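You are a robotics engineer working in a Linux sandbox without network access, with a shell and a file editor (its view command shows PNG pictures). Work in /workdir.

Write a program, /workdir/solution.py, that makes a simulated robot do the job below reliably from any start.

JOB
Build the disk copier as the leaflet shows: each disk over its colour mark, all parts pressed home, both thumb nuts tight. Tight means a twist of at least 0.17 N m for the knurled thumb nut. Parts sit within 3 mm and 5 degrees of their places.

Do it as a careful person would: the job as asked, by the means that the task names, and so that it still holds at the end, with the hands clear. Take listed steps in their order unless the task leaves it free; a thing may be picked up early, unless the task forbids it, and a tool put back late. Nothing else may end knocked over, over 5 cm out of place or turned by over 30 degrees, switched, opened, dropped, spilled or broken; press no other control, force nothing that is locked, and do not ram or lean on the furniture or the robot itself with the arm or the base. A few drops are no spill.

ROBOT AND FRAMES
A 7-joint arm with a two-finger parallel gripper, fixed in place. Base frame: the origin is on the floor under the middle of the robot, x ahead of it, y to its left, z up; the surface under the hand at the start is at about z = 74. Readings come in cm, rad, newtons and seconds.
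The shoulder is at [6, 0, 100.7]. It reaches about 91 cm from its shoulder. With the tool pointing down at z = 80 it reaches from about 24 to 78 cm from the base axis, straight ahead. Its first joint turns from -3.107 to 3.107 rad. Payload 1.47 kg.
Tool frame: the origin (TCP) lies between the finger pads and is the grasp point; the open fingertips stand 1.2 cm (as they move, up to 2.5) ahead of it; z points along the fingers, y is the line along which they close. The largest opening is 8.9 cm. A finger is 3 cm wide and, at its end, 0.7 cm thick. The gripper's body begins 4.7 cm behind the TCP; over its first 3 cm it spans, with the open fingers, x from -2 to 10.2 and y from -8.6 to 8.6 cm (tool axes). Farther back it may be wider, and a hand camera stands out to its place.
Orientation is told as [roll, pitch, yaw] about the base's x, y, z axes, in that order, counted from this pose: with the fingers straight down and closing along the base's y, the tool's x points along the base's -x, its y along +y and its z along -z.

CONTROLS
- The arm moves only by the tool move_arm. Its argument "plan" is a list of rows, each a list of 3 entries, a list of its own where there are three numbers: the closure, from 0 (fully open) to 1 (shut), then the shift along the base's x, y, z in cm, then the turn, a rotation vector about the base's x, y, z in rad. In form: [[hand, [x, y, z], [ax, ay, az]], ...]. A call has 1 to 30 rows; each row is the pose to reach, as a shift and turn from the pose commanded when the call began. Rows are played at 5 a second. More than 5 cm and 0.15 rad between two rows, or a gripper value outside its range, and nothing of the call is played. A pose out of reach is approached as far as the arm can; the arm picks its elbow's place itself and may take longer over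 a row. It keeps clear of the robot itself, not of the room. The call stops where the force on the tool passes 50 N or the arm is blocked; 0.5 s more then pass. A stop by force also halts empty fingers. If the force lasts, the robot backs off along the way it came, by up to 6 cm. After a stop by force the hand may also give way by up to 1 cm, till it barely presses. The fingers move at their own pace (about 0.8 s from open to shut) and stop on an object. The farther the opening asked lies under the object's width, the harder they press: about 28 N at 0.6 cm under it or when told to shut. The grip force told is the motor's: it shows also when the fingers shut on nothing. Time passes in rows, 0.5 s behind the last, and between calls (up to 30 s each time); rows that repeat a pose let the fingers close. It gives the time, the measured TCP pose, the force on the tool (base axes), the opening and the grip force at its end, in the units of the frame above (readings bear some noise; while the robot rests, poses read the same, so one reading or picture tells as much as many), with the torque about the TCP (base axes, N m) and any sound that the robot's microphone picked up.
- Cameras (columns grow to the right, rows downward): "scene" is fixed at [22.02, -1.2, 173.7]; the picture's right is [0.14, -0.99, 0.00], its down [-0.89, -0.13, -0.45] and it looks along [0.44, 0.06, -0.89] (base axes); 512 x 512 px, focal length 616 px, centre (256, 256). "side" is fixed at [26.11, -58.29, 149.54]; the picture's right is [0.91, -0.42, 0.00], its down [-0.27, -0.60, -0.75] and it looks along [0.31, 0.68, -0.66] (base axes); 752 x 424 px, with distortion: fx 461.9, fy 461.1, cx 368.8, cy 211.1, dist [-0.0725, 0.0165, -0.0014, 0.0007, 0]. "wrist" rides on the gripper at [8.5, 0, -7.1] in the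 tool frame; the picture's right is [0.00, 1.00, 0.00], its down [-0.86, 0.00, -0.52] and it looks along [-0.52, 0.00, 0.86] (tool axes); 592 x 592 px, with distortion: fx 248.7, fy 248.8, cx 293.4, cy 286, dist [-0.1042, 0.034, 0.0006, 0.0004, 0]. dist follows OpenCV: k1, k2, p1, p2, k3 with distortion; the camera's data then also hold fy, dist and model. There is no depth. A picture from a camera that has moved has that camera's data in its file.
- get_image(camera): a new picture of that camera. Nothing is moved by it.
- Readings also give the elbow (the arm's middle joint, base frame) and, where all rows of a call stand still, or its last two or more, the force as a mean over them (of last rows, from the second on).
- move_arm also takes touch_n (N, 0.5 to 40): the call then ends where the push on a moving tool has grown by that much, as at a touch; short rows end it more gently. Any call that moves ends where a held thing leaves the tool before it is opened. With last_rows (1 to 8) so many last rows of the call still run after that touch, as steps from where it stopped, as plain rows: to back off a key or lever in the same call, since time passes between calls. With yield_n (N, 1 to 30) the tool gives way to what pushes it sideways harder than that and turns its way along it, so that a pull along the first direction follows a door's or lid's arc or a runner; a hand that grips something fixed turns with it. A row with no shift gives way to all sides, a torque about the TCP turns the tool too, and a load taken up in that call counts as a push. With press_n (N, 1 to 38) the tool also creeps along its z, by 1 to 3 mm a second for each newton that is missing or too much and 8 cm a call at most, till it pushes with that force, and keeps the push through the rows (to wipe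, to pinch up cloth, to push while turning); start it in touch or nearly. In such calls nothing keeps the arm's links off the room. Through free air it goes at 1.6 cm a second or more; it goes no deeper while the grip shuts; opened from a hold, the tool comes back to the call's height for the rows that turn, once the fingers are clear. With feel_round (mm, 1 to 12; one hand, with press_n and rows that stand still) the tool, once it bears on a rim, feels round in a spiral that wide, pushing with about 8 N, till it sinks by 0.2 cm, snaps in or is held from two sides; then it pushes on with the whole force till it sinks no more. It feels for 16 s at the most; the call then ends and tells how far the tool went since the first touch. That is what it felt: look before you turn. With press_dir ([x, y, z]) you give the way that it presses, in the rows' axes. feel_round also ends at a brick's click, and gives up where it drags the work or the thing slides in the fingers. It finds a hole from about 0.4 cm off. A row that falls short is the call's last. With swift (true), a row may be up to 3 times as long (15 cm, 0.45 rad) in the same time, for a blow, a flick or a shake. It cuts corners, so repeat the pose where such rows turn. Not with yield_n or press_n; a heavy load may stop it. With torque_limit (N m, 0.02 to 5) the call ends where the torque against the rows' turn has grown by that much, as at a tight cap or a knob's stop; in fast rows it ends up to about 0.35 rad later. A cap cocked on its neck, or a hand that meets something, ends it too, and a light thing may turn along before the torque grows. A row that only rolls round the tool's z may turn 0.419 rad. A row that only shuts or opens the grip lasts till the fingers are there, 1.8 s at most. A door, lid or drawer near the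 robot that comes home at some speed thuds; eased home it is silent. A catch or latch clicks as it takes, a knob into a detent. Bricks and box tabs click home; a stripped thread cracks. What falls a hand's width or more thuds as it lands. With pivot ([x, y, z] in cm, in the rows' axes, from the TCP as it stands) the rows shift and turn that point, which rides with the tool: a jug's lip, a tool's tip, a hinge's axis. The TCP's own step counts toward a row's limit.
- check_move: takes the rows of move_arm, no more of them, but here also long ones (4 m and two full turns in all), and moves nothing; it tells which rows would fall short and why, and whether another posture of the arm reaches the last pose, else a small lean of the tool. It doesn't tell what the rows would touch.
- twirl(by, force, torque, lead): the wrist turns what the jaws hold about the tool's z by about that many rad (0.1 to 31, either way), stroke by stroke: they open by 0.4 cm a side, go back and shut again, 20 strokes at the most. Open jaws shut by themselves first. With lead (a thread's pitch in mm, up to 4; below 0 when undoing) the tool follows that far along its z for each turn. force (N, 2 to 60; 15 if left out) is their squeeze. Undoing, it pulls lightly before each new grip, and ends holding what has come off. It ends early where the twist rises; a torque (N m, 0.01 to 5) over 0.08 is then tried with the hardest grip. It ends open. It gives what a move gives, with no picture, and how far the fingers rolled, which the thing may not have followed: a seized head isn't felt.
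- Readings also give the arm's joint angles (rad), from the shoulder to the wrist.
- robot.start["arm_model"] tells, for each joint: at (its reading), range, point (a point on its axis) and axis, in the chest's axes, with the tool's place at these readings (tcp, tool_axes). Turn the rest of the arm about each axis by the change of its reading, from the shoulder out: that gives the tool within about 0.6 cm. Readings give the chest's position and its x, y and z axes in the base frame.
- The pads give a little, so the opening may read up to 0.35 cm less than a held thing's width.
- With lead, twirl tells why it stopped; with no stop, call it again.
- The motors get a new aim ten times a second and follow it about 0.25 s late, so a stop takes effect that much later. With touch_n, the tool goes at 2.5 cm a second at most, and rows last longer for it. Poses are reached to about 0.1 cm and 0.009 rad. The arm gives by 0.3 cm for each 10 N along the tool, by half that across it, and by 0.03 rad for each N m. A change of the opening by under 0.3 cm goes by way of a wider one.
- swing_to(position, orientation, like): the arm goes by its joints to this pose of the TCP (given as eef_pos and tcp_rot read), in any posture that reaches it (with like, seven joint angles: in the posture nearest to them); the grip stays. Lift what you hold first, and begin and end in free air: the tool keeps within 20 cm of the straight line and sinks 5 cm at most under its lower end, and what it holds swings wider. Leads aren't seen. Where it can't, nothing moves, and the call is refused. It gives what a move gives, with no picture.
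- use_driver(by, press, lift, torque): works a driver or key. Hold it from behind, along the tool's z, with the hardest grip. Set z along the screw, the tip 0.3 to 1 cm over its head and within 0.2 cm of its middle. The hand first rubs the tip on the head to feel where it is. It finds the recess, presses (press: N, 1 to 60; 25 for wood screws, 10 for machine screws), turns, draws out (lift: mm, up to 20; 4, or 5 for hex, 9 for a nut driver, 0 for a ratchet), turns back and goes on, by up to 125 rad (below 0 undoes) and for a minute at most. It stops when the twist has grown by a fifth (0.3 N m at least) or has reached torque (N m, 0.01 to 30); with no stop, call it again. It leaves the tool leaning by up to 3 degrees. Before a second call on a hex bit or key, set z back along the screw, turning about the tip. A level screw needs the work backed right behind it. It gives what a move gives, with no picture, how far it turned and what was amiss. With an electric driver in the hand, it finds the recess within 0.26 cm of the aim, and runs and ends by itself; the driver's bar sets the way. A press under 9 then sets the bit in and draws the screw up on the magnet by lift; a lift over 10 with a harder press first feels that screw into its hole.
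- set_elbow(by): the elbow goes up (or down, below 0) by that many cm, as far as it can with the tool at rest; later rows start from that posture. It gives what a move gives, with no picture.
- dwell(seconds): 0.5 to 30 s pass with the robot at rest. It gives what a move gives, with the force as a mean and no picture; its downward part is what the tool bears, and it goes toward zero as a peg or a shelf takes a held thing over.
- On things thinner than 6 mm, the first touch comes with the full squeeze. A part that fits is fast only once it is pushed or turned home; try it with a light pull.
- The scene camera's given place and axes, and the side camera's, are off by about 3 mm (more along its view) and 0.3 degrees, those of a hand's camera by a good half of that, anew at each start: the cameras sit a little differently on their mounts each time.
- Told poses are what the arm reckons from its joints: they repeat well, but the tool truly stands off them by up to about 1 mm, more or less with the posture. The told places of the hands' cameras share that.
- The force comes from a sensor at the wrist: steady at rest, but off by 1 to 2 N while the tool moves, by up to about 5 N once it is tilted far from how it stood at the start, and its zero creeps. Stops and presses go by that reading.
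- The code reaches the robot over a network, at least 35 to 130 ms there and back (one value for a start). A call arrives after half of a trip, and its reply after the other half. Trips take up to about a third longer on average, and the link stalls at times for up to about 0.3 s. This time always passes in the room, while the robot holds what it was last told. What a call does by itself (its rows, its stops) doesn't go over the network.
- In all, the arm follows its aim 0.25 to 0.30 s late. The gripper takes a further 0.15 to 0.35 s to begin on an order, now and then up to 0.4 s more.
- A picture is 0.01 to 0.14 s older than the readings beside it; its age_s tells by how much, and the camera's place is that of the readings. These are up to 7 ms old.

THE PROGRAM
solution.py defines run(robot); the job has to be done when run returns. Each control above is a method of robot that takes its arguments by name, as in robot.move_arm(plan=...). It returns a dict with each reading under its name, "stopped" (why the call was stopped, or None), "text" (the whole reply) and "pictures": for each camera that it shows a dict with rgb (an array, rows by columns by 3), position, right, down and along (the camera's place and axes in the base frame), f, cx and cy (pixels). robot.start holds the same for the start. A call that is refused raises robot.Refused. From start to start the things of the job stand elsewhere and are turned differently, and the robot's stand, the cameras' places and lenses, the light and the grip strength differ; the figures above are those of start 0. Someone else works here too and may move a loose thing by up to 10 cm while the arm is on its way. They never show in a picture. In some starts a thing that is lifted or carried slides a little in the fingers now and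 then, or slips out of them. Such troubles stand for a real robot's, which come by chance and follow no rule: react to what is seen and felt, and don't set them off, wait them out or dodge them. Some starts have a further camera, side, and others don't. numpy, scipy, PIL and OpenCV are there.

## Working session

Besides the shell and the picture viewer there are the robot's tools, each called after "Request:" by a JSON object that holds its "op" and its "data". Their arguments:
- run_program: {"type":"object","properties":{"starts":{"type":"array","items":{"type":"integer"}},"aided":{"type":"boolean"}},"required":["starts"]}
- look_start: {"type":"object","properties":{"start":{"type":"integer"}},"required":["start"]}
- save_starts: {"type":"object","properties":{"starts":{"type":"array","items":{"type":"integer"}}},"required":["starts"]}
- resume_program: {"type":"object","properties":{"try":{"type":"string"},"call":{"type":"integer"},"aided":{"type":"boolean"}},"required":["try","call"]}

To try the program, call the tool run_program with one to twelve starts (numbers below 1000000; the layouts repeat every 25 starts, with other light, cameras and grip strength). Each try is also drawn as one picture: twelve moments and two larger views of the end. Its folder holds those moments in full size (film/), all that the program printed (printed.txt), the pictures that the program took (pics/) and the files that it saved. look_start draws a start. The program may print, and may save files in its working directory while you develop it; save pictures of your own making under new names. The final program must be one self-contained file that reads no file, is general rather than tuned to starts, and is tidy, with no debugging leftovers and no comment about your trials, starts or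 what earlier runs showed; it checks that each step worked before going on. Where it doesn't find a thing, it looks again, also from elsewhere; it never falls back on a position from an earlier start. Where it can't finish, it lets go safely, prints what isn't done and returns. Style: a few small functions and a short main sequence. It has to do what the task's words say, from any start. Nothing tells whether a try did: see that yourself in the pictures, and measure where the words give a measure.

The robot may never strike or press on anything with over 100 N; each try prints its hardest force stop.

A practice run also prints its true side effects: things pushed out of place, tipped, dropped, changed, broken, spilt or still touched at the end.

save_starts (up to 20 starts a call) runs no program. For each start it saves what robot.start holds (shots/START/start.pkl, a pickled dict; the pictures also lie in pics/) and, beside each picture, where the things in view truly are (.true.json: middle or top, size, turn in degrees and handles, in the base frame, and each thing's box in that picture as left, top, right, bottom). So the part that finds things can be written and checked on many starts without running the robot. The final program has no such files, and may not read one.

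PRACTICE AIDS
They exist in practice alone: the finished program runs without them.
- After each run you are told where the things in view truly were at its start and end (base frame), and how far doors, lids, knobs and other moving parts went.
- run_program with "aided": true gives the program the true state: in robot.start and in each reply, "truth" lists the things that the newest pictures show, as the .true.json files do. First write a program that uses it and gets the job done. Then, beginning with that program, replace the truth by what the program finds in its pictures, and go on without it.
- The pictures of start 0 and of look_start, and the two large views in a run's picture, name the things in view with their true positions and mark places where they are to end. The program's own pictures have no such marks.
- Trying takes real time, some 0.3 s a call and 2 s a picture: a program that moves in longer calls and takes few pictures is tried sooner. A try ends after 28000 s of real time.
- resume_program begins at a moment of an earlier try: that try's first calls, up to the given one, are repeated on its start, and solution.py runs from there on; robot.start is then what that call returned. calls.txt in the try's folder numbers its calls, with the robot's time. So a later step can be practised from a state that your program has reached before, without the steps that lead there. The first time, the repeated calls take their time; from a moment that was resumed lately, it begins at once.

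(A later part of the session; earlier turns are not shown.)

```bash
cd /workdir && cat src/50_plan.py dx.py solution.py lg.sh st.py; ls runs | tail -30
```

```text
# ---------------------------------------------------------------- planning

REACH_IN, LET_GO = 0.8, 0.5      # how much wider than a part the fingers open to take it and to leave it


class Bench:
    """What is known of the things on the table; holders tells what each part stands in, slots where it came from."""

    def __init__(self):
        self.poses, self.holders, self.slots, self.seats = {}, {}, {}, dict(SEATS)

    def solids(self, *without):
        things = [SHAPES[name].solid.at(pose) for name, pose in self.poses.items() if name not in without]
        return union([box(150, 150, (TABLE - 5, TABLE)), *things])

    def middle(self):
        """The frame on the table halfway from the rack to the tray."""
        rack, tray = self.poses["rack"], self.poses["tray"]
        return flat(*(rack + tray)[:2, 3] / 2, TABLE, heading((tray - rack)[:3, 3]))

    def seat(self, name):
        return self.poses["base"] @ flat(*self.seats[name][:4])

    def home(self, name):
        holder, slot = self.slots[name]
        return self.poses[holder] @ slot, holder

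    def fitted(self, name):
        return self.holders.get(name) == "base"

    def put(self, name, pose, holder=None):
        self.poses[name], self.holders[name] = pose, holder

    def forget(self, *names):
        for name in names:
            self.poses.pop(name, None)
            self.holders.pop(name, None)

    def neighbours(self, name, reach):
        """The loose parts within reach of a part, nearest first."""
        solid = SHAPES[name].solid.at(self.poses[name])
        gaps = {other: distances(SHAPES[other].solid.at(self.poses[other]).corners(), solid).min()
                for other in LOOSE if other != name and not self.fitted(other)}
        return sorted((other for other in gaps if gaps[other] < reach), key=gaps.get)

    def correct(self, name, pose):
        """Moves a thing together with all that stands in it."""
        change = pose @ inverse(self.poses[name])
        for other in self.poses:
            if name in (other, self.holders.get(other)):
                self.poses[other] = change @ self.poses[other]


def pinches(solid, axis, weight):
    """Ways to pinch a solid along an axis: its width, the tool's poses, and how poor a hold each one is."""
    low, high = solid.corners().min(0), solid.corners().max(0)
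    half, closing = (high - low) / 2, np.eye(3)[axis]
    pad = np.array([(u, 0, -v) for u in np.arange(-1.35, 1.5, 0.3) for v in np.arange(0.1, 4.0, 0.2)])
    tips = []
    for angle in np.arange(48) * PI / 24:
        along = turn(angle * closing)[:3, :3] @ (X if axis == 2 else Z)
        side = np.cross(closing, along)
        deep, wide = abs(along) @ half, abs(side) @ half
        depths = [d for d in (0.6, 0.8, 1.0, 1.25, 1.5, 1.8, 2.2, 2.6, 3.1, 3.7, 4.4, 5.2) if d < 2 * deep + 0.3]
        offsets = [s * k for s in (0.25, 0.5, 0.8, 1.1, 1.5, 2, 2.6, 3.4) if s < wide + 0.9 for k in (-1, 1)]
        pose = frame((low + high) / 2 - deep * along, [side, closing, along])
        tips += [pose @ shift(offset, 0, depth) for offset in [0] + offsets for depth in depths]
    tips = np.array(tips)
    touching = (distances(pad @ tips[:, :3, :3].swapaxes(1, 2) + tips[:, None, :3, 3], solid) == 0).any(-1)
    tips, touching = tips[touching.sum(1) > 3], touching[touching.sum(1) > 3]
    shares = touching / touching.sum(1, keepdims=True)
    middles = shares @ pad
    spread = np.sqrt(shares @ (pad ** 2).sum(1) - (middles ** 2).sum(1))
    lever = np.linalg.norm((np.einsum("nij,nj->ni", tips[:, :3, :3], middles) + tips[:, :3, 3] - weight)[:, :2], axis=1)
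    depth = (touching * -pad[:, 2]).max(1) + (touching * (pad[:, 2] + 9)).max(1) - 8.8
    edge_on = half[axis] < 0.5
    hold = (0.8 + 0.7 * lever) / spread + 2 / depth + 0.4 * middles[:, 0] ** 2 + 1.5 * edge_on
    tools = tips @ shift(0, 0, -fingertip(2 * half[axis]))
    return 2 * half[axis], np.concatenate([tools @ flip for flip in HALF_TURNS]), np.tile(hold, 2)


def lean_cost(tools):
    lean = np.arccos(np.clip(-tools[..., 2, 2], -1, 1))
    level = np.arcsin(np.clip(abs(tools[..., 2, 1]), 0, 1))
    return np.where((lean < 1.2) & (level < 0.9), lean + 2 * lean ** 2 + 3 * level, np.inf)


def tightness(linkage, tools, hand, rise, obstacles):
    """How cramped the arm is at each of the tool's poses and above them; inf where it cannot be there."""
    joints, margin = linkage.solve(tools)
    margin = np.minimum(margin, linkage.solve(shift(0, 0, rise) @ tools)[1])
    costs, able = np.full(len(tools), np.inf), margin > 0.04
    room = np.minimum(gap(tools[able, None] @ hand.poses, hand.halves, obstacles),
                      gap(linkage.link_poses(joints[able]), linkage.links.halves, obstacles) - 0.5)
    eyes, tips = (tools[able] @ LENS)[:, :3, 3], (tools[able] @ shift(3 * Z))[:, :3, 3]
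    hidden = ray_hits(eyes + 2 * Z, tips - eyes, obstacles, -0.4) < 0.8
    cramp = 5 * np.maximum(0.3 - margin[able], 0) + 8 * np.maximum(0.55 - room, 0) ** 2 + hidden
    costs[able] = np.where(room > 0.08, cramp, np.inf)
    return costs


def grasps_of(name):
    shape = SHAPES[name]
    grasps = [pinches(solid, axis, middle_of(shape)) for solid, axis in shape.grips]
    if name in NUTS:
        return [(width, np.concatenate([k @ tools for k in shape.alike]), np.tile(hold, len(shape.alike)))
                for width, tools, hold in grasps]
    return grasps


def turning_grasps():
    """The grasps in which a nut lies on the tool's axis."""
    tools = np.array([flat(0, 0, 0.2 + fingertip(2.4), k * PI / 12) @ DOWN for k in range(24)])
    return [(2.4, tools, np.zeros(24))]


Plan = namedtuple("Plan", "cost tool width goal")      # tool: its pose in the part's frame; goal: a number


def plan_carry(linkage, bench, name, grasps, goals, drawbacks, rise):
    """The best grasp with which a part can be taken from where it is to one of the goals."""
    shape, now, obstacles = SHAPES[name], bench.poses[name], bench.solids(name)
    best = Plan(np.inf, None, 0, None)
    for width, tools, hold in grasps:
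        taking, leaving = hand_solid(width, width + REACH_IN), hand_solid(width, width + LET_GO)
        snug = hand_solid(width + 0.1)
        hold = hold + lean_cost(now @ tools)
        tools, hold = tools[hold < best.cost], hold[hold < best.cost]
        pairs = hold[:, None] + lean_cost(goals @ tools[:, None]) + drawbacks
        order, pick = np.argsort(pairs, axis=None), np.full(len(tools), np.nan)
        for first in range(0, len(order), 150):
            batch = order[first:first + 150]
            if pairs.flat[batch[0]] >= best.cost:
                break
            grasp, goal = np.divmod(batch, len(goals))
            new = np.unique(grasp[np.isnan(pick[grasp])])
            if len(new):
                fits = gap(tools[new, None] @ snug.poses, snug.halves, shape.solid) > 0
                pick[new] = np.where(fits, tightness(linkage, now @ tools[new], taking, 4, obstacles), np.inf)
            costs = pairs.flat[batch] + pick[grasp]
            hopeful = costs < best.cost
            if hopeful.any():
                costs[hopeful] += tightness(linkage, goals[goal[hopeful]] @ tools[grasp[hopeful]], leaving, rise, obstacles)
                k = costs.argmin()
                if costs[k] < best.cost:
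                    best = Plan(costs[k], tools[grasp[k]], width, goal[k])
    return best


def free_spots(bench, name, shoulder):
    """A few points with much room round them, on the tray and on the table between it and the rack."""
    spots = np.r_[apply(bench.middle(), list(itertools.product(range(-16, 17, 2), range(-16, 5, 2), [0]))),
                  apply(bench.poses["tray"], list(itertools.product((-3, 0, 3), range(-9, 1, 3), [SLAB])))]
    things = bench.solids(name)
    higher = things.corners()[:, 2].reshape(-1, 8).max(1) > spots[:, 2:] + 0.2
    room = np.where(higher, distances(spots + 0.5 * Z, things), np.inf).min(1)
    merit = np.minimum(room, 10) - 0.1 * abs(np.linalg.norm((spots - shoulder)[:, :2], axis=1) - 52)
    chosen = []
    for spot in spots[np.argsort(-merit)][np.sort(-merit) < -2.5]:
        if all(np.linalg.norm(spot - other) > 9 for other in chosen):
            chosen.append(spot)
    return chosen[:3]


def righting_costs(linkage, bench, name, poses):
    """How cramped the arm would be on taking a part, lying at each of the poses, so as to stand it up."""
    tools = [flat(*apply(pose, middle_of(SHAPES[name])), heading(pose[:3, 2])) @ turn(0.9 * Y) @ shift(3.5 * Z) @ DOWN @ flip
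             for pose in poses for flip in HALF_TURNS]
    return tightness(linkage, np.array(tools), hand_solid(3, 4), 4, bench.solids(name)).reshape(-1, 2).min(1)


def raised(linkage, pose, level):
    """The pose lifted to a level, and drawn in as far as it takes to reach it there."""
    inward = unit((linkage.points[0] - pose[:3, 3]) * (1, 1, 0))
    poses = np.array([shift(k * inward + max(level - pose[2, 3], 0) * Z) @ pose for k in range(0, 30, 2)])
    return poses[np.argmax(linkage.solve(poses)[1] > 0.02)]


def plan_way(linkage, start, end, carried, obstacles):
    """Poses that lead the tool, with the solid that it carries, clear of the obstacles to the end."""
    best, lowest = None, min(start[2, 3], end[2, 3])
    for level in lowest + np.arange(0, 45, 4):
        a, b = raised(linkage, start, level), raised(linkage, end, level)
        ends, margins = linkage.solve(np.array([a, b]))
        if margins.min() < -0.9:
            continue
        for count in range(1, 150):
            joints = np.linspace(*ends, count + 1)
            swing = linkage.tools(joints)
            if (np.linalg.norm(np.diff(swing[:, :3, 3], axis=0), axis=1).max() < 4.5
                    and np.linalg.norm(rotation_between(swing[:-1], swing[1:]), axis=1).max() < 0.14):
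                break
        up, down = line(start, a), line(b, end)
        sides = np.concatenate([up, down])
        room = min(gap(swing[:, None] @ carried.poses, carried.halves, obstacles, 3).min(),
                   gap(linkage.link_poses(joints), linkage.links.halves, obstacles, 3).min(),
                   3 + 20 * gap(sides[:, None] @ carried.poses, carried.halves, obstacles).min())
        if best is None or room > best[0]:
            best = room, np.concatenate([up, swing[1:-1], [b], down])
        if room > 2.9:
            break
    if best is None or best[0] < 0.5:
        raise Trouble("there is no clear way for the arm")
    return best[1]


"""dev: logging Job"""
import sys; sys.path.insert(0,'/workdir')
from tw import *
import copier
from dv import Log
from ov import show
import pickle,traceback,time,os
from tr import truth
KEY={'power module':'black power module','heat sink':'gold heat sink','fan':'square case fan','boot stick':'purple boot stick','dust filter':'white dust filter','base':'disk copier base','top bar':'top bar'}
def key(n): return KEY.get(n) or ('copier memory module' if 'memory' in n else 'ribbed guide wall' if 'wall' in n else n+' caddy')
def start_no():
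    try: return int(os.getcwd().split('start')[-1].split('_')[0])
    except Exception: return None
def layout():
    d=os.getcwd(); n=start_no(); os.chdir('/workdir')
    try: return truth(n%25)
    finally: os.chdir(d)
class J(Job):
    def __init__(s,R):
        Job.__init__(s,R); s.R=R; s.say=R.say; s.looks=[]; s.npic=0; look=s.arm.look
        def look2():
            v=look(); s.npic+=1; v.k=s.npic; return v
        copier.print=lambda *a:(print(*a),s.say('PRINT',*a)); s.arm.look=look2; loc=copier.locate
        def locate2(shape,spot,sights,*a):
            t=time.process_time(); r=loc(shape,spot,sights,*a); n=[k for k in SHAPES if SHAPES[k] is shape][0]
            s.say('locate',n,spot.round(1),len(sights),round(r[0],2),show(r[1]),*s.true(n,r[1]),'cpu',round(time.process_time()-t,1))
            s.looks.append((n,spot,[v.k for v,_ in sights],dict(s.bench.poses),[],s.arm.mount,s.white,r)); pickle.dump(s.looks,open('looks.pkl','wb')); return r
        copier.locate=locate2
    def true(s,n,pose):
        c=apply(pose,middle_of(SHAPES[n])); l=[t for t in s.R.truth or [] if t['name']==key(n)]
        if not l: return ()
        t=min(l,key=lambda t:np.linalg.norm(t['centre']-c)); return 'T',(t['centre']-c).round(2).tolist(),'yaw',round(float(np.degrees(wrap(2*(np.radians(t['yaw'])-heading(pose[:3,0])))/2)),1),'tilt',t['tilt']
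    def refit(s,n,v,d,*a,**k):
        m=Job.refit(s,n,v,d,*a,**k); s.say('refit',n,show(inverse(s.bench.poses[n])@m.pose),round(m.share,2),m.count,*s.true(n,m.pose)); return m
    def colour_order(s,*a):
        r=Job.colour_order(s,*a); s.say('order',r[0],round(r[1],2)); return r
    def check_grasp(s,v):
        g=s.grasp; m=Job.check_grasp(s,v); s.say('inhand',show(inverse(g)@s.grasp) if g is not s.grasp else 'same',[round(x.share,2) for x in m or ()],'TAKEN' if g is not s.grasp else '',*s.true(s.held,s.arm.pose@s.grasp))
    def lower(s,g,*a,**k):
        Job.lower(s,g,*a,**k); s.say('lowered',show(inverse(s.bench.poses[g.holder]@g.place)@s.arm.pose@s.grasp))
    def plan(s,n,*a):
        t=time.process_time(); p=Job.plan(s,n,*a); s.say('PLAN',n,round(p.cost,2),p.width,None if p.tool is None else show(p.tool@DOWN),p.goal,'cpu',round(time.process_time()-t,1)); return p
    def install(s,n):
        s.say('STEP',n,'call',s.R.n); s.dump(f'state_{s.R.n}.pkl'); Job.install(s,n)
    def look_again(s,n):
        s.say('AGAIN',n,'call',s.R.n); s.dump(f'state_{s.R.n}.pkl'); Job.look_again(s,n)
    def set_aside(s,n): s.say('ASIDE',n); return Job.set_aside(s,n)
    def stands_proud(s,n): s.say('PROUD?'); return Job.stands_proud(s,n)
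    def survey(s,r):
        try: Job.survey(s,r)
        finally:
            for n,p in s.bench.poses.items():
                if n not in s.bench.slots or n=='top bar': s.say('AT',n,show(p),*s.true(n,p))
    def slide(s,r): s.say('slide',round(r,2)); Job.slide(s,r)
    def press(s,n):
        r=Job.press(s,n); s.say('pressed',r); return r
    def dump(s,f='state.pkl'): pickle.dump((s.bench,s.arm.mount,s.arm.aim,s.arm.closure,s.held,s.grasp,s.white),open(f,'wb'))
    def load(s,f): s.bench,s.arm.mount,s.arm.aim,s.arm.closure,s.held,s.grasp,s.white=pickle.load(open(f,'rb')); s.arm.sure=False
def runner(main):
    def run(robot):
        R=Log(robot)
        try: main(R,R.say)
        except Exception: R.say(traceback.format_exc())
        import resource; R.say('cpu',round(time.process_time()),'MB',resource.getrusage(0).ru_maxrss//1024)
    return run
import sys; sys.path.insert(0,'/workdir')
from dx import *
def main(R,say):
    copier.Job=J; copier.run(R)
run=runner(main)
#!/bin/sh
# condensed log: lg.sh run_start [from-pattern]
grep -v -e "pic wrist" -e "swing_to" -e "truth has" runs/$1*/log.txt | awk '!/move_arm \{.n.:/ || /stopped|heard/' | sed -e "s/move_arm //; s/'//g; s/press_dir: \[0, 0, -1\], //; s/; the commanded pose is now the measured one//; s/stopped in row/row/; s/the tool went since the first touch/went/; s/stops so far: [0-9]*, the hardest at [0-9]* N//; s/T   n o n e//; s/, /,/g; s/ t [0-9.]* / /" | cut -c1-330
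"""pecks per step: st.py 020"""
import sys,glob,re
ds=sorted(glob.glob(f'runs/{sys.argv[1]}_*')); T={}
for d in ds:
    n=None
    for l in open(d+'/log.txt'):
        if l.startswith('STEP'): n=l[5:l.index(' call')]; T.setdefault(n,{})[d]=''
        if not n: continue
        c=''
        if "'touch_n': 4, 'n': 11" in l: c='x' if 'stopped' in l else 'o'
        if 'snap' in l: c+='!'
        if l.startswith('slide'): c='s'
        if l.startswith('pressed'): c='P'
        if l.startswith('AGAIN'): c='A'
        if l.startswith('ASIDE'): c='a'
        if 'twirl' in l: c='T' if 'rose' in l else 't'
        if "'touch_n': 3, 'n': 1" in l and 'nut' in n: c='h' if 'stopped' in l else 'f'
        T[n][d]+=c
print(' '*13,*[d[-3:].ljust(13) for d in ds])
for n in T: print(n.ljust(13),*[T[n].get(d,'-')[:13].ljust(13) for d in ds])
014_start7
015_start7
016_start7
017_start7
018_start102
018_start103
018_start111
018_start116
018_start123
018_start130
018_start131
018_start138
018_start142
018_start158
018_start162
018_start165
019_start200
019_start202
019_start206
019_start211
019_start215
019_start217
020_start300
020_start305
020_start306
020_start309
020_start311
020_start315
020_start316
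020_start317
```

```bash
cd /workdir && cat src/30_vision.py src/35_find.py; cat dev.py dv.py
```

```text
# ---------------------------------------------------------------- pictures

GAMMA = 2.2
LIGHT = (np.arange(256, dtype=np.float32) / 255) ** GAMMA      # the light that each pixel value stands for


class View:
    """A picture with its camera; hand is the solid that hides part of it."""

    def __init__(self, picture, hand=None):
        u, _, vt = np.linalg.svd(np.array([picture[k] for k in ("right", "down", "along")]).T)
        self.told = shift(picture["position"])
        self.told[:3, :3] = u @ vt
        self.pose, self.hand = self.told, hand
        self.focal = np.array([picture["f"], picture.get("fy", picture["f"])])
        self.centre = np.array([picture["cx"], picture["cy"]]) - 0.5
        self.dist = picture.get("dist", np.zeros(5))
        self.rgb = np.ascontiguousarray(picture["rgb"], np.uint8)
        self.eye = self.pose[:3, 3]

    def correct(self, mount):
        self.pose = self.told @ mount
        self.eye = self.pose[:3, 3]
        return self

    def project(self, points):
        local = (points - self.eye) @ self.pose[:3, :3]
        depth = np.maximum(local[..., 2], 1e-3)
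        x, y = local[..., 0] / depth, local[..., 1] / depth
        k1, k2, p1, p2, k3 = self.dist
        r = x * x + y * y
        bend = 1 + r * (k1 + r * (k2 + r * k3))
        bent = [x * bend + 2 * p1 * x * y + p2 * (r + 2 * x * x), y * bend + p1 * (r + 2 * y * y) + 2 * p2 * x * y]
        return np.clip(np.stack(bent, -1) * self.focal + self.centre, -1e4, 1e4)

    def frames(self, points, border=3):
        pixels = self.project(points)
        return ((pixels > border) & (pixels < np.array(self.rgb.shape[1::-1]) - 1 - border)).all(-1)

    def shows(self, points, solids):
        solids = solids if self.hand is None else union([solids, self.hand])
        seen = self.frames(points)
        seen[seen] = ray_hits(self.eye, points[seen] - self.eye, solids, 0.01) > 0.999
        return seen


def sample(image, pixels):
    grid = pixels.reshape(len(pixels), -1, 2).astype(np.float32)
    values = cv2.remap(image, grid, None, cv2.INTER_LINEAR, borderMode=cv2.BORDER_REPLICATE)
    return values.reshape(pixels.shape[:-1] + image.shape[2:])


def edge_points(edges, spacing):
    """Points along the edges, and the edges' directions there."""
    along = edges[:, 1] - edges[:, 0]
    counts = np.maximum(2, np.round(np.linalg.norm(along, axis=1) / spacing)).astype(int)
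    which = np.repeat(np.arange(len(edges)), counts)
    share = np.concatenate([(np.arange(c) + 0.5) / c for c in counts])
    return edges[which, 0] + along[which] * share[:, None], unit(along[which])


STEP = 0.5      # px between the samples of an edge profile


def edge_profiles(view, points, tangents, width):
    """How strong an edge the picture has beside each point, from 0 to 1, and the way across it."""
    pixels = view.project(points)
    along = unit(view.project(points + 0.01 * tangents) - pixels)
    across = along[:, ::-1] * (1, -1)
    offsets = np.arange(-width - 1, width + 2) * STEP
    line = pixels[:, None] + offsets[:, None] * across[:, None]
    light = sample(cv2.LUT(view.rgb, LIGHT), np.stack([line + k * along[:, None] for k in (-1, 0, 1)], 1)).mean(1)
    level = ndimage.maximum_filter1d(light.mean(-1), 13, axis=1)[:, 1:-1] + 1e-4
    steps = np.linalg.norm(light[:, 2:] - light[:, :-2], axis=-1)
    return steps / (1.1 * level + 0.35 * level ** (1 - 1 / GAMMA)), across


Match = namedtuple("Match", "pose share count")      # share: of its edge points, how many were found


def twist(centre, amounts):
    """The motion by a shift and a turn about a centre."""
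    return shift(centre + amounts[:3]) @ turn(amounts[3:]) @ shift(-centre)


def loose(xy, yaw, z=0.02, lean=0.001):
    """How far off a standing thing's pose may be: one row for each way that it can move."""
    return np.diag([xy, xy, z, lean, lean, yaw])


def observe(views, points, tangents, solids, motions, scale):
    """Edge profiles at the points that show, and the px by which each of the motions carries them."""
    shown = [(view, view.shows(points, solids)) for view in views]
    shown = [(view, seen) for view, seen in shown if seen.any()]
    if not shown:
        return np.zeros((0, 25)), np.zeros((0, len(motions)))
    slides = [np.stack([view.project(points[seen] + 1e-3 * m[seen]) - view.project(points[seen]) for m in motions], 1)
              * 1e3 for view, seen in shown]
    spread = scale * np.percentile(np.linalg.norm(np.concatenate(slides), axis=(1, 2)), 80)
    width = int(np.clip(2 * spread / STEP, 12, 120))
    found = [edge_profiles(view, points[seen], tangents[seen], width) for view, seen in shown]
    return (np.concatenate([strength for strength, _ in found]),
            np.concatenate([np.einsum("nki,ni->nk", s, across) for s, (_, across) in zip(slides, found)]))


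def best_amounts(profiles, slopes, prior, scale):
    """A narrowing random search for the amounts of motion that bring most points on to edges."""
    random = np.random.default_rng(0)
    telling = np.linalg.norm(slopes, axis=1)
    keep = random.permutation(np.flatnonzero(telling >= 0.15 * np.percentile(telling, 95)))[:900]
    support, slopes = profiles[keep] / (profiles[keep] + 0.15), slopes[keep] / STEP
    rows, middle = np.arange(len(support))[:, None], support.shape[1] // 2
    tries = np.zeros((1, len(prior)))
    for count, size in ((1500, 1.0), (500, 0.35), (300, 0.12), (200, 0.05)):
        blur = np.clip(0.2 * size * scale * np.median(np.linalg.norm(slopes, axis=1)), 0.6, 4)
        sharp = ndimage.gaussian_filter1d(support, blur, axis=1) - ndimage.gaussian_filter1d(support, 7, axis=1)
        sharp[:, [0, -1]] = 0
        fresh = tries[np.arange(count) % len(tries)] + size * scale * random.normal(size=(count, len(prior)))
        tries = np.concatenate([tries, fresh])
        places = np.clip(np.rint(slopes @ tries.T).astype(int) + middle, 0, 2 * middle)
        scores = sharp[rows, places].mean(0) * np.exp(-0.02 * ((tries + prior) ** 2).sum(1))
        tries = tries[np.argsort(-scores)[:12]]
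    return tries[0]


def nearest_edges(profiles):
    """For each profile, how many px off its nearest clear edge lies, and how clear it is."""
    offsets = (np.arange(profiles.shape[1]) - profiles.shape[1] // 2) * STEP
    peaks = np.where(profiles >= ndimage.maximum_filter1d(profiles, 3, axis=1), profiles / (profiles + 0.15), 0)
    at = np.clip((peaks * np.exp(-offsets ** 2 / 4.5)).argmax(1), 1, len(offsets) - 2)
    rows = np.arange(len(profiles))
    a, b, c = (profiles[rows, at + k] for k in (-1, 0, 1))
    fine = np.clip((a - c) / (2 * (a - 2 * b + c) - 1e-9), -1, 1)
    return offsets[at] + fine * STEP, np.clip((b - 0.03) / 0.07, 0, 1)


def polish(offsets, weights, slopes, prior):
    """Robust least squares for the amounts of motion that close the offsets."""
    amounts = np.zeros(len(prior))
    for _ in range(8):
        w = weights / (1 + ((offsets - slopes @ amounts) / 0.6) ** 2)
        amounts = np.linalg.solve(slopes.T @ (w[:, None] * slopes) + 4 * np.eye(len(prior)),
                                  slopes.T @ (w * offsets) - 4 * prior)
    return amounts


def fit(shape, pose, views, others, doubt, centre=None, searches=(1.0, 0.3)):
    """Moves a shape, within the doubt about its pose, till its edges lie on those of the views."""
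    length = np.linalg.norm(shape.edges[:, 1] - shape.edges[:, 0], axis=1).sum()
    points, tangents = edge_points(shape.edges, np.clip(length / 500, 0.2, 0.6))
    centre = apply(pose, middle_of(shape)) if centre is None else centre
    total, now = np.zeros(len(doubt)), pose
    for scale in (*searches, 0, 0):
        world = apply(now, points)
        motions = [way[:3] + np.cross(way[3:], world - centre) for way in doubt]
        profiles, slopes = observe(views, world, tangents @ now[:3, :3].T, union([others, shape.solid.at(now)]),
                                   motions, scale)
        if len(profiles) < 12:
            return Match(pose, 0.0, 0)
        if scale:
            total += best_amounts(profiles, slopes, total, scale)
        else:
            offsets, weights = nearest_edges(profiles)
            amounts = polish(offsets, weights, slopes, total)
            total += amounts
        now = twist(centre, total @ doubt) @ pose
    return Match(now, float((weights * np.exp(-(offsets - slopes @ amounts) ** 2 / 1.0)).mean()), len(weights))


def middle_of(shape):
    corners = shape.solid.corners()
    return (corners.min(0) + corners.max(0)) / 2


# ---------------------------------------------------------------- finding things

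# Redness and yellowness, their spread, and the range of the logarithm of lightness, with its softness.
COLOURS = {
    "beige": (0.04, 0.15, 0.04, -1.1, 0.5, 0.1), "paper": (0.012, 0.045, 0.02, -0.25, 0.6, 0.08),
    "dark": (-0.05, -0.04, 0.14, -9, -0.6, 0.08), "black": (-0.02, -0.03, 0.1, -9, -0.85, 0.17),
    "gold": (0.2, 0.72, 0.24, -1.3, 0.6, 0.1), "purple": (0.27, -0.33, 0.16, -1.4, 0.4, 0.1),
    "pink": (0.24, 0.06, 0.08, -0.9, 0.4, 0.1), "grey": (-0.02, -0.02, 0.05, -0.8, -0.1, 0.08),
    "red": (0.95, 0.48, 0.25, -1.6, 0.3, 0.1), "orange": (0.62, 0.72, 0.2, -1.4, 0.4, 0.1),
    "yellow": (0.13, 0.9, 0.22, -1.2, 0.6, 0.1), "green": (-0.6, 0.25, 0.22, -1.6, 0.3, 0.1),
    "blue": (-0.3, -0.6, 0.25, -1.8, 0.3, 0.1), "white": (0.0, 0.02, 0.05, -0.3, 0.9, 0.1),
}


def white_of(views):
    """The colour of the gripper's grey body, at the lightness of the room's lighter surfaces."""
    body = np.mean([np.median(view.rgb[-60:, 200:400], axis=(0, 1)) for view in views], axis=0)
    return body / body.mean() * np.percentile([view.rgb[:450:4, ::4].mean(-1) for view in views], 75)


def likeness(rgb, colour):
    """How much white-balanced pixels look of a colour, from 0 to 1."""
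    redness, yellowness, spread, darkest, lightest, soft = COLOURS[colour]
    r, g, b = np.moveaxis(rgb, -1, 0)
    level = (r + g + b) / 3 + 0.045
    off = ((r - g) / level - redness) ** 2 + (((r + g) / 2 - b) / level - yellowness) ** 2
    light = np.log(level - 0.035)
    return np.exp(-(off / spread ** 2) ** 2 / 8) / (1 + np.exp((darkest - light) / soft) + np.exp((light - lightest) / soft))


def colour_layers(view, colour, white, covers):
    """For each pixel, its likeness to the colour and a weight: both are 0 where the hand or the covers are."""
    free = np.pad(np.ones(np.subtract(view.rgb.shape[:2], 2), np.float32), 1)
    solid = union([view.hand, *covers])
    ends = solid.corners().reshape(-1, 8, 3)[:, BOX_EDGES]
    points = np.linspace(ends[:, :, 0], ends[:, :, 1], 9, axis=1).reshape(len(ends), -1, 3)
    for pixels, ahead in zip(view.project(points), (points - view.eye) @ view.pose[:3, 2] > 1):
        if ahead.any():
            cv2.fillConvexPoly(free, cv2.convexHull(pixels[ahead].astype(np.int32)), 0)
    return np.dstack([free * likeness(cv2.GaussianBlur(np.float32(view.rgb), None, 0.8) / np.float32(white), colour), free]).astype(np.float32)


def colour_at(points, sights):
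    """How much points look of a colour, on average over the sights: views with their colour layers."""
    sums = sum(sample(layers, view.project(points)) for view, layers in sights)
    return sums[..., 0] / (sums[..., 1] + 0.7)


def probes(shape):
    """A shape's largest boxes, a width of border that suits it, and points just within them and at that width outside."""
    volumes = shape.solid.halves.prod(1)
    largest, random = np.argsort(-volumes)[:4], np.random.default_rng(0)
    body = Boxes(shape.solid.poses[largest], shape.solid.halves[largest])
    which = np.repeat(random.choice(len(largest), 24, p=volumes[largest] / volumes[largest].sum()), 4)
    surface = (random.uniform(-1, 1, (24, 1, 3)) * [(1, 1, 1), (1, -1, -1), (-1, 1, -1), (-1, -1, 1)]).reshape(-1, 3)
    surface /= abs(surface).max(1, keepdims=True)
    border = np.clip(0.1 * body.halves.max() + 0.3, 0.45, 1.2)
    inner, outer = (np.einsum("kij,kj->ki", body.poses[which, :3, :3], surface * np.maximum(body.halves[which] + grow, 0))
                    + body.poses[which, :3, 3] for grow in (-0.35 * border, border))
    return body, border, inner[:48], outer


def contrast(shape, poses, sights):
    """For each pose, how much more of its colour shows within a shape's outline than round it, and how well its marks show."""
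    body, border, inner, outer = probes(shape)
    points = np.r_[inner, outer, shape.marks] @ poses[:, :3, :3].swapaxes(1, 2) + poses[:, None, :3, 3]
    within, around, on_marks, by_marks = np.zeros((4, len(poses), 2))
    for view, layers in sights:
        eyes = np.einsum("nij,ni->nj", poses[:, :3, :3], view.eye - poses[:, :3, 3])[:, None]
        inside, outside, marks = np.split(sample(layers, view.project(points)), np.cumsum([len(inner), len(outer)]), axis=1)
        marks = marks * (unit(eyes - shape.marks)[..., 2:] > 0.25)
        within += inside.sum(1)
        around += (outside * (ray_hits(eyes, outer - eyes, body, -0.35 * border) == np.inf)[..., None]).sum(1)
        on_marks += marks[:, :8].sum(1)
        by_marks += marks[:, 8:].sum(1)
    marked = (by_marks[:, 0] - on_marks[:, 0] - 0.15 * by_marks[:, 1]) / (by_marks[:, 1] + 8)
    return within[:, 0] / (within[:, 1] + 25) - (around[:, 0] + 3) / (around[:, 1] + 10) + np.minimum(marked, 0.45)


def moved(poses, centres, amounts):
    """Poses after shifts and turns about centres."""
    turns = Rotation.from_rotvec(amounts[:, 3:]).as_matrix()
    result = poses.copy()
    result[:, :3] = turns @ poses[:, :3]
    result[:, :3, 3] += centres + amounts[:, :3] - np.einsum("nij,nj->ni", turns, centres)
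    return result


def climb(shape, poses, sights, doubt, others):
    """Lets the best of many poses climb, by steps within the doubt, to where the shape stands out most."""
    middle = np.r_[middle_of(shape), 1]
    core = Boxes(shape.solid.poses[:1], np.maximum(shape.solid.halves[:1] - 0.4, 0))

    def merit(poses):
        sunk = np.minimum(gap(poses[:, None] @ core.poses, core.halves, others, 0.0), 0)
        return contrast(shape, poses, sights) + 0.5 * sunk

    merits = merit(poses)
    for count, size in zip(len(poses) / 25 * 0.8 ** np.arange(12), 0.82 ** np.arange(12)):
        keep = np.argsort(-merits)[:int(count) + 2]
        parents = np.repeat(poses[keep], 8, axis=0)
        young = moved(parents, (parents @ middle)[:, :3], size * RANDOM.normal(size=(len(parents), len(doubt))) @ doubt)
        family = np.concatenate([poses[keep, None], young.reshape(-1, 8, 4, 4)], axis=1)
        merits = np.c_[merits[keep], merit(young).reshape(-1, 8)]
        poses, merits = family[np.arange(len(keep)), merits.argmax(1)], merits.max(1)
    return poses[merits.argmax()], merits.max()


def search(shape, sights, points, others, rest=None, yaws=(-PI, PI), count=1500):
    """Where near the points a shape stands out most, and how much: in any attitude, or shifted and turned from a rest."""
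    chances = colour_at(points, sights).ravel().astype(float) ** 3 + 1e-9
    spots = RANDOM.choice(points.reshape(-1, 3), count, p=chances / chances.sum())
    poses, step = np.tile(np.eye(4) if rest is None else rest, (count, 1, 1)), 0.25 + 0.15 * shape.solid.halves.max()
    if rest is None:
        poses[::2, :3, :3] = Rotation.random(count // 2, RANDOM).as_matrix()
    middles = (poses @ shape.solid.poses[0])[:, :3, 3]
    poses = moved(poses, middles, np.c_[(spots - middles) * (1, 1, rest is None), np.outer(RANDOM.uniform(*yaws, count), Z)])
    return climb(shape, poses, sights, loose(step, 0.25, step, 0.2) if rest is None else loose(step, 0.15, 0, 0), others)


def lattice(centre, reach, heights, step):
    """Points on a grid round the origin of a frame, at some heights; reach: one number, or one for x and one for y."""
    xs, ys = (np.arange(-r, r + step / 2, step) for r in np.broadcast_to(reach, 2))
    return apply(centre, np.stack(np.meshgrid(xs, ys, heights), -1).reshape(len(ys), -1, 3))


def top_of(shape):
    """The middle of a shape's top."""
    corners = shape.solid.corners()
    return corners[corners[:, 2] > corners[:, 2].max() - 0.01].mean(0)


def resting(shape, spot, attitude):
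    """The pose of a shape that lies on a spot in some attitude."""
    pose = attitude @ shift(-middle_of(shape))
    return shift(spot - span(shape.solid.at(pose))[0] * Z) @ pose


def locate(shape, spot, sights, others, floors):
    """How well a shape near a spot suits colours and edges, and its pose: flat on one of the floors, or leaning."""
    middle, views, leaning, roughs = middle_of(shape), [view for view, _ in sights], loose(0.2, 0.13, 0.2, 0.13), []
    for reach in shape.solid.halves.max() * np.array([1, 1, 0.5, 0.3, 0.3, 0.1, 0.1]):
        roughs.append(search(shape, sights, lattice(shift(spot), reach, np.linspace(-0.3, 0.3, 3) * reach, reach / 4), others))
        roughs.sort(key=lambda rough: -rough[1])
        spot = apply(roughs[0][0], middle)
    rests = [resting(shape, spot * (1, 1, 0) + floor * Z, attitude) for floor in floors for attitude in ATTITUDES]
    starts = [(*search(shape, sights, spot[None, None], others, rest, count=150), loose(0.15, 0.08), 0.08)
              for rest in rests if abs(apply(rest, middle)[2] - spot[2]) < 1.2]
    poses = [pose for pose, _ in roughs[:3]]
    for vector in Rotation.create_group("O").as_rotvec():
        pose = poses[0] @ twist(middle, np.r_[0, 0, 0, vector])
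        if not any(nearly(pose, other @ alike, 99, 0.1) for other in poses for alike in shape.alike):
            poses.append(pose)
    starts += [(pose, merit, leaning, 0) for pose, merit in zip(poses, contrast(shape, np.array(poses), sights))]
    found, best = [], max(merit for _, merit, _, _ in starts)
    for pose, merit, doubt, bonus in starts:
        if merit > best - 0.25:
            match = fit(shape, pose, views, others, doubt)
            found.append((contrast(shape, match.pose[None], sights)[0] + match.share + bonus + 0.05 * pose[2, 2], match.pose))
    return max(found, key=lambda entry: entry[0])


"""dev helpers: pictures, projection, triangulation"""
import numpy as np, cv2, json, glob
from scipy.spatial.transform import Rotation as Rot
from scipy.optimize import least_squares
np.set_printoptions(precision=3,suppress=True,linewidth=160)
def loadpic(path):
    d=json.load(open(path[:-4]+'.json'))
    d={k:(np.array(v,float) if isinstance(v,list) else v) for k,v in d.items()}
    d['rgb']=cv2.imread(path)[:,:,::-1].copy(); d['path']=path
    return d
def axes(p):
    u,_,vt=np.linalg.svd(np.array([p['right'],p['down'],p['along']])); return u@vt
def KD(p): return np.array([[p['f'],0,p['cx']],[0,p.get('fy',p['f']),p['cy']],[0,0,1]]),np.array(p.get('dist',np.zeros(5)),float)
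def proj(p,X):
    c=(np.asarray(X,float)-p['position'])@axes(p).T
    x,y=c[...,0]/c[...,2],c[...,1]/c[...,2]; K,(k1,k2,p1,p2,k3)=KD(p); r=x*x+y*y
    g=1+r*(k1+r*(k2+r*k3))
    return np.stack([K[0,0]*(x*g+2*p1*x*y+p2*(r+2*x*x))+K[0,2],K[1,1]*(y*g+p1*(r+2*y*y)+2*p2*x*y)+K[1,2]],-1)
def ray(p,uv):
    K,D=KD(p)
    n=cv2.undistortPointsIter(np.asarray(uv,float).reshape(-1,1,2),K,D,None,None,(3,50,1e-9)).reshape(-1,2)
    d=np.c_[n,np.ones(len(n))]@axes(p); return d/np.linalg.norm(d,axis=1)[:,None]
def onz(p,uv,z):
    d=ray(p,uv); return p['position']+d*((z-p['position'][2])/d[:,2])[:,None]
def tri(ps,uvs):
    A=np.zeros((3,3));b=np.zeros(3)
    for p,uv in zip(ps,uvs):
        d=ray(p,uv)[0];M=np.eye(3)-np.outer(d,d);A+=M;b+=M@p['position']
    return np.linalg.solve(A,b)
def rect(p,o,ex,ey,xr,yr,s):
    """plane picture; x right, y up; s px per cm"""
    xs=np.arange(xr[0],xr[1],1/s); ys=np.arange(yr[1],yr[0],-1/s)
    X=np.asarray(o,float)+xs[None,:,None]*np.asarray(ex,float)+ys[:,None,None]*np.asarray(ey,float)
    uv=proj(p,X).astype(np.float32)
    return cv2.remap(p['rgb'],uv[...,0],uv[...,1],cv2.INTER_CUBIC)
def ticks(im,xr,yr,s,step=1):
    im=np.ascontiguousarray(im)
    for x in np.arange(np.ceil(xr[0]/step)*step,xr[1],step):
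        u=int(round((x-xr[0])*s)); cv2.putText(im,f'{x:g}',(u+2,12),0,0.4,(255,0,255),1)
        for y in np.arange(np.ceil(yr[0]/step)*step,yr[1],step):
            v=int(round((yr[1]-y)*s)); cv2.drawMarker(im,(u,v),(255,0,255),0,5,1)
    for y in np.arange(np.ceil(yr[0]/step)*step,yr[1],step):
        cv2.putText(im,f'{y:g}',(2,int(round((yr[1]-y)*s))-2),0,0.4,(255,0,255),1)
    return im
def save(name,im): cv2.imwrite('/workdir/v/'+name+'.png',np.ascontiguousarray(im[:,:,::-1]))
def grid(ims,n):
    h=max(i.shape[0] for i in ims);w=max(i.shape[1] for i in ims)
    ims=[np.pad(i,((0,h-i.shape[0]),(0,w-i.shape[1]),(0,0))) for i in ims]
    ims+=[np.zeros_like(ims[0])]*(-len(ims)%n)
    return np.vstack([np.hstack(ims[i:i+n]) for i in range(0,len(ims),n)])
def pics(run,cam='wrist'): return [loadpic(f) for f in sorted(glob.glob(f'/workdir/runs/{run}*/pics/*_{cam}.png'))]
def logpics(run):
    """call number in log.txt -> picture path"""
    d=glob.glob(f'/workdir/runs/{run}*')[0]
    ns=[int(l.split()[0][1:]) for l in open(d+'/log.txt') if ' pic ' in l and l.startswith('  #')]
    fs=sorted((f for f in glob.glob(d+'/pics/*.png') if not f.split('/')[-1].startswith('000')),key=lambda f:int(f.split('/')[-1].split('_')[0]))
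    return dict(zip(ns,fs))
def sheet(run,ns,n=3,crop=(120,470,120,470),k=1.7,name='a'):
    L=logpics(run); out=[]
    for i in ns:
        im=cv2.resize(loadpic(L[i])['rgb'][crop[0]:crop[1],crop[2]:crop[3]],None,fx=k,fy=k,interpolation=cv2.INTER_CUBIC)
        cv2.putText(im,str(i),(4,18),0,.6,(255,255,0),2); out.append(im)
    save(name,grid(out,n))
"""dev: logging robot proxy"""
import sys,time,numpy as np
STD=('time_s','eef_pos','tcp_rot','contact_force','ft_torque','opening','grasp_force','joint angles','elbow','chest position','chest axes','mean force')
class Log:
    def __init__(s,robot):
        s.r=robot; s.start=robot.start; s.Refused=robot.Refused; s.n=0; s.f=open('log.txt','w'); s.truth=robot.start.get('truth')
    def hook(s,t): pass
    def say(s,*a): print(*a,file=s.f,flush=True)
    def __getattr__(s,name):
        def call(**kw):
            r=getattr(s.r,name)(**kw); s.n+=1
            if r.get('truth'): s.truth=r['truth']; s.hook(s.truth)
            if name=='get_image': s.say(f'  #{s.n} pic',kw['camera']); return r
            extra=[l for l in r['text'].split('\n') if l.strip() and l.split(':')[0] not in STD and not l.startswith('joints allow')]
            k={a:b for a,b in kw.items() if a not in('plan','position','orientation','like')}
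            if 'plan' in kw: k['n']=len(kw['plan']); k['d']=np.round(kw['plan'][-1][1],2).tolist()
            s.say(f'  #{s.n}',name,k,'t',r.get('time_s'),r.get('eef_pos'),'F',r.get('contact_force'),'M',r.get('ft_torque'),'o',r.get('opening'),r.get('grasp_force'),*[e[:260].replace('the force on the tool changed by as much as was asked; the commanded pose now lies on','touch')[:(28 if 'changed by as much' in e and 'touch_n' in kw else 400)] for e in extra])
            return r
        return call
```

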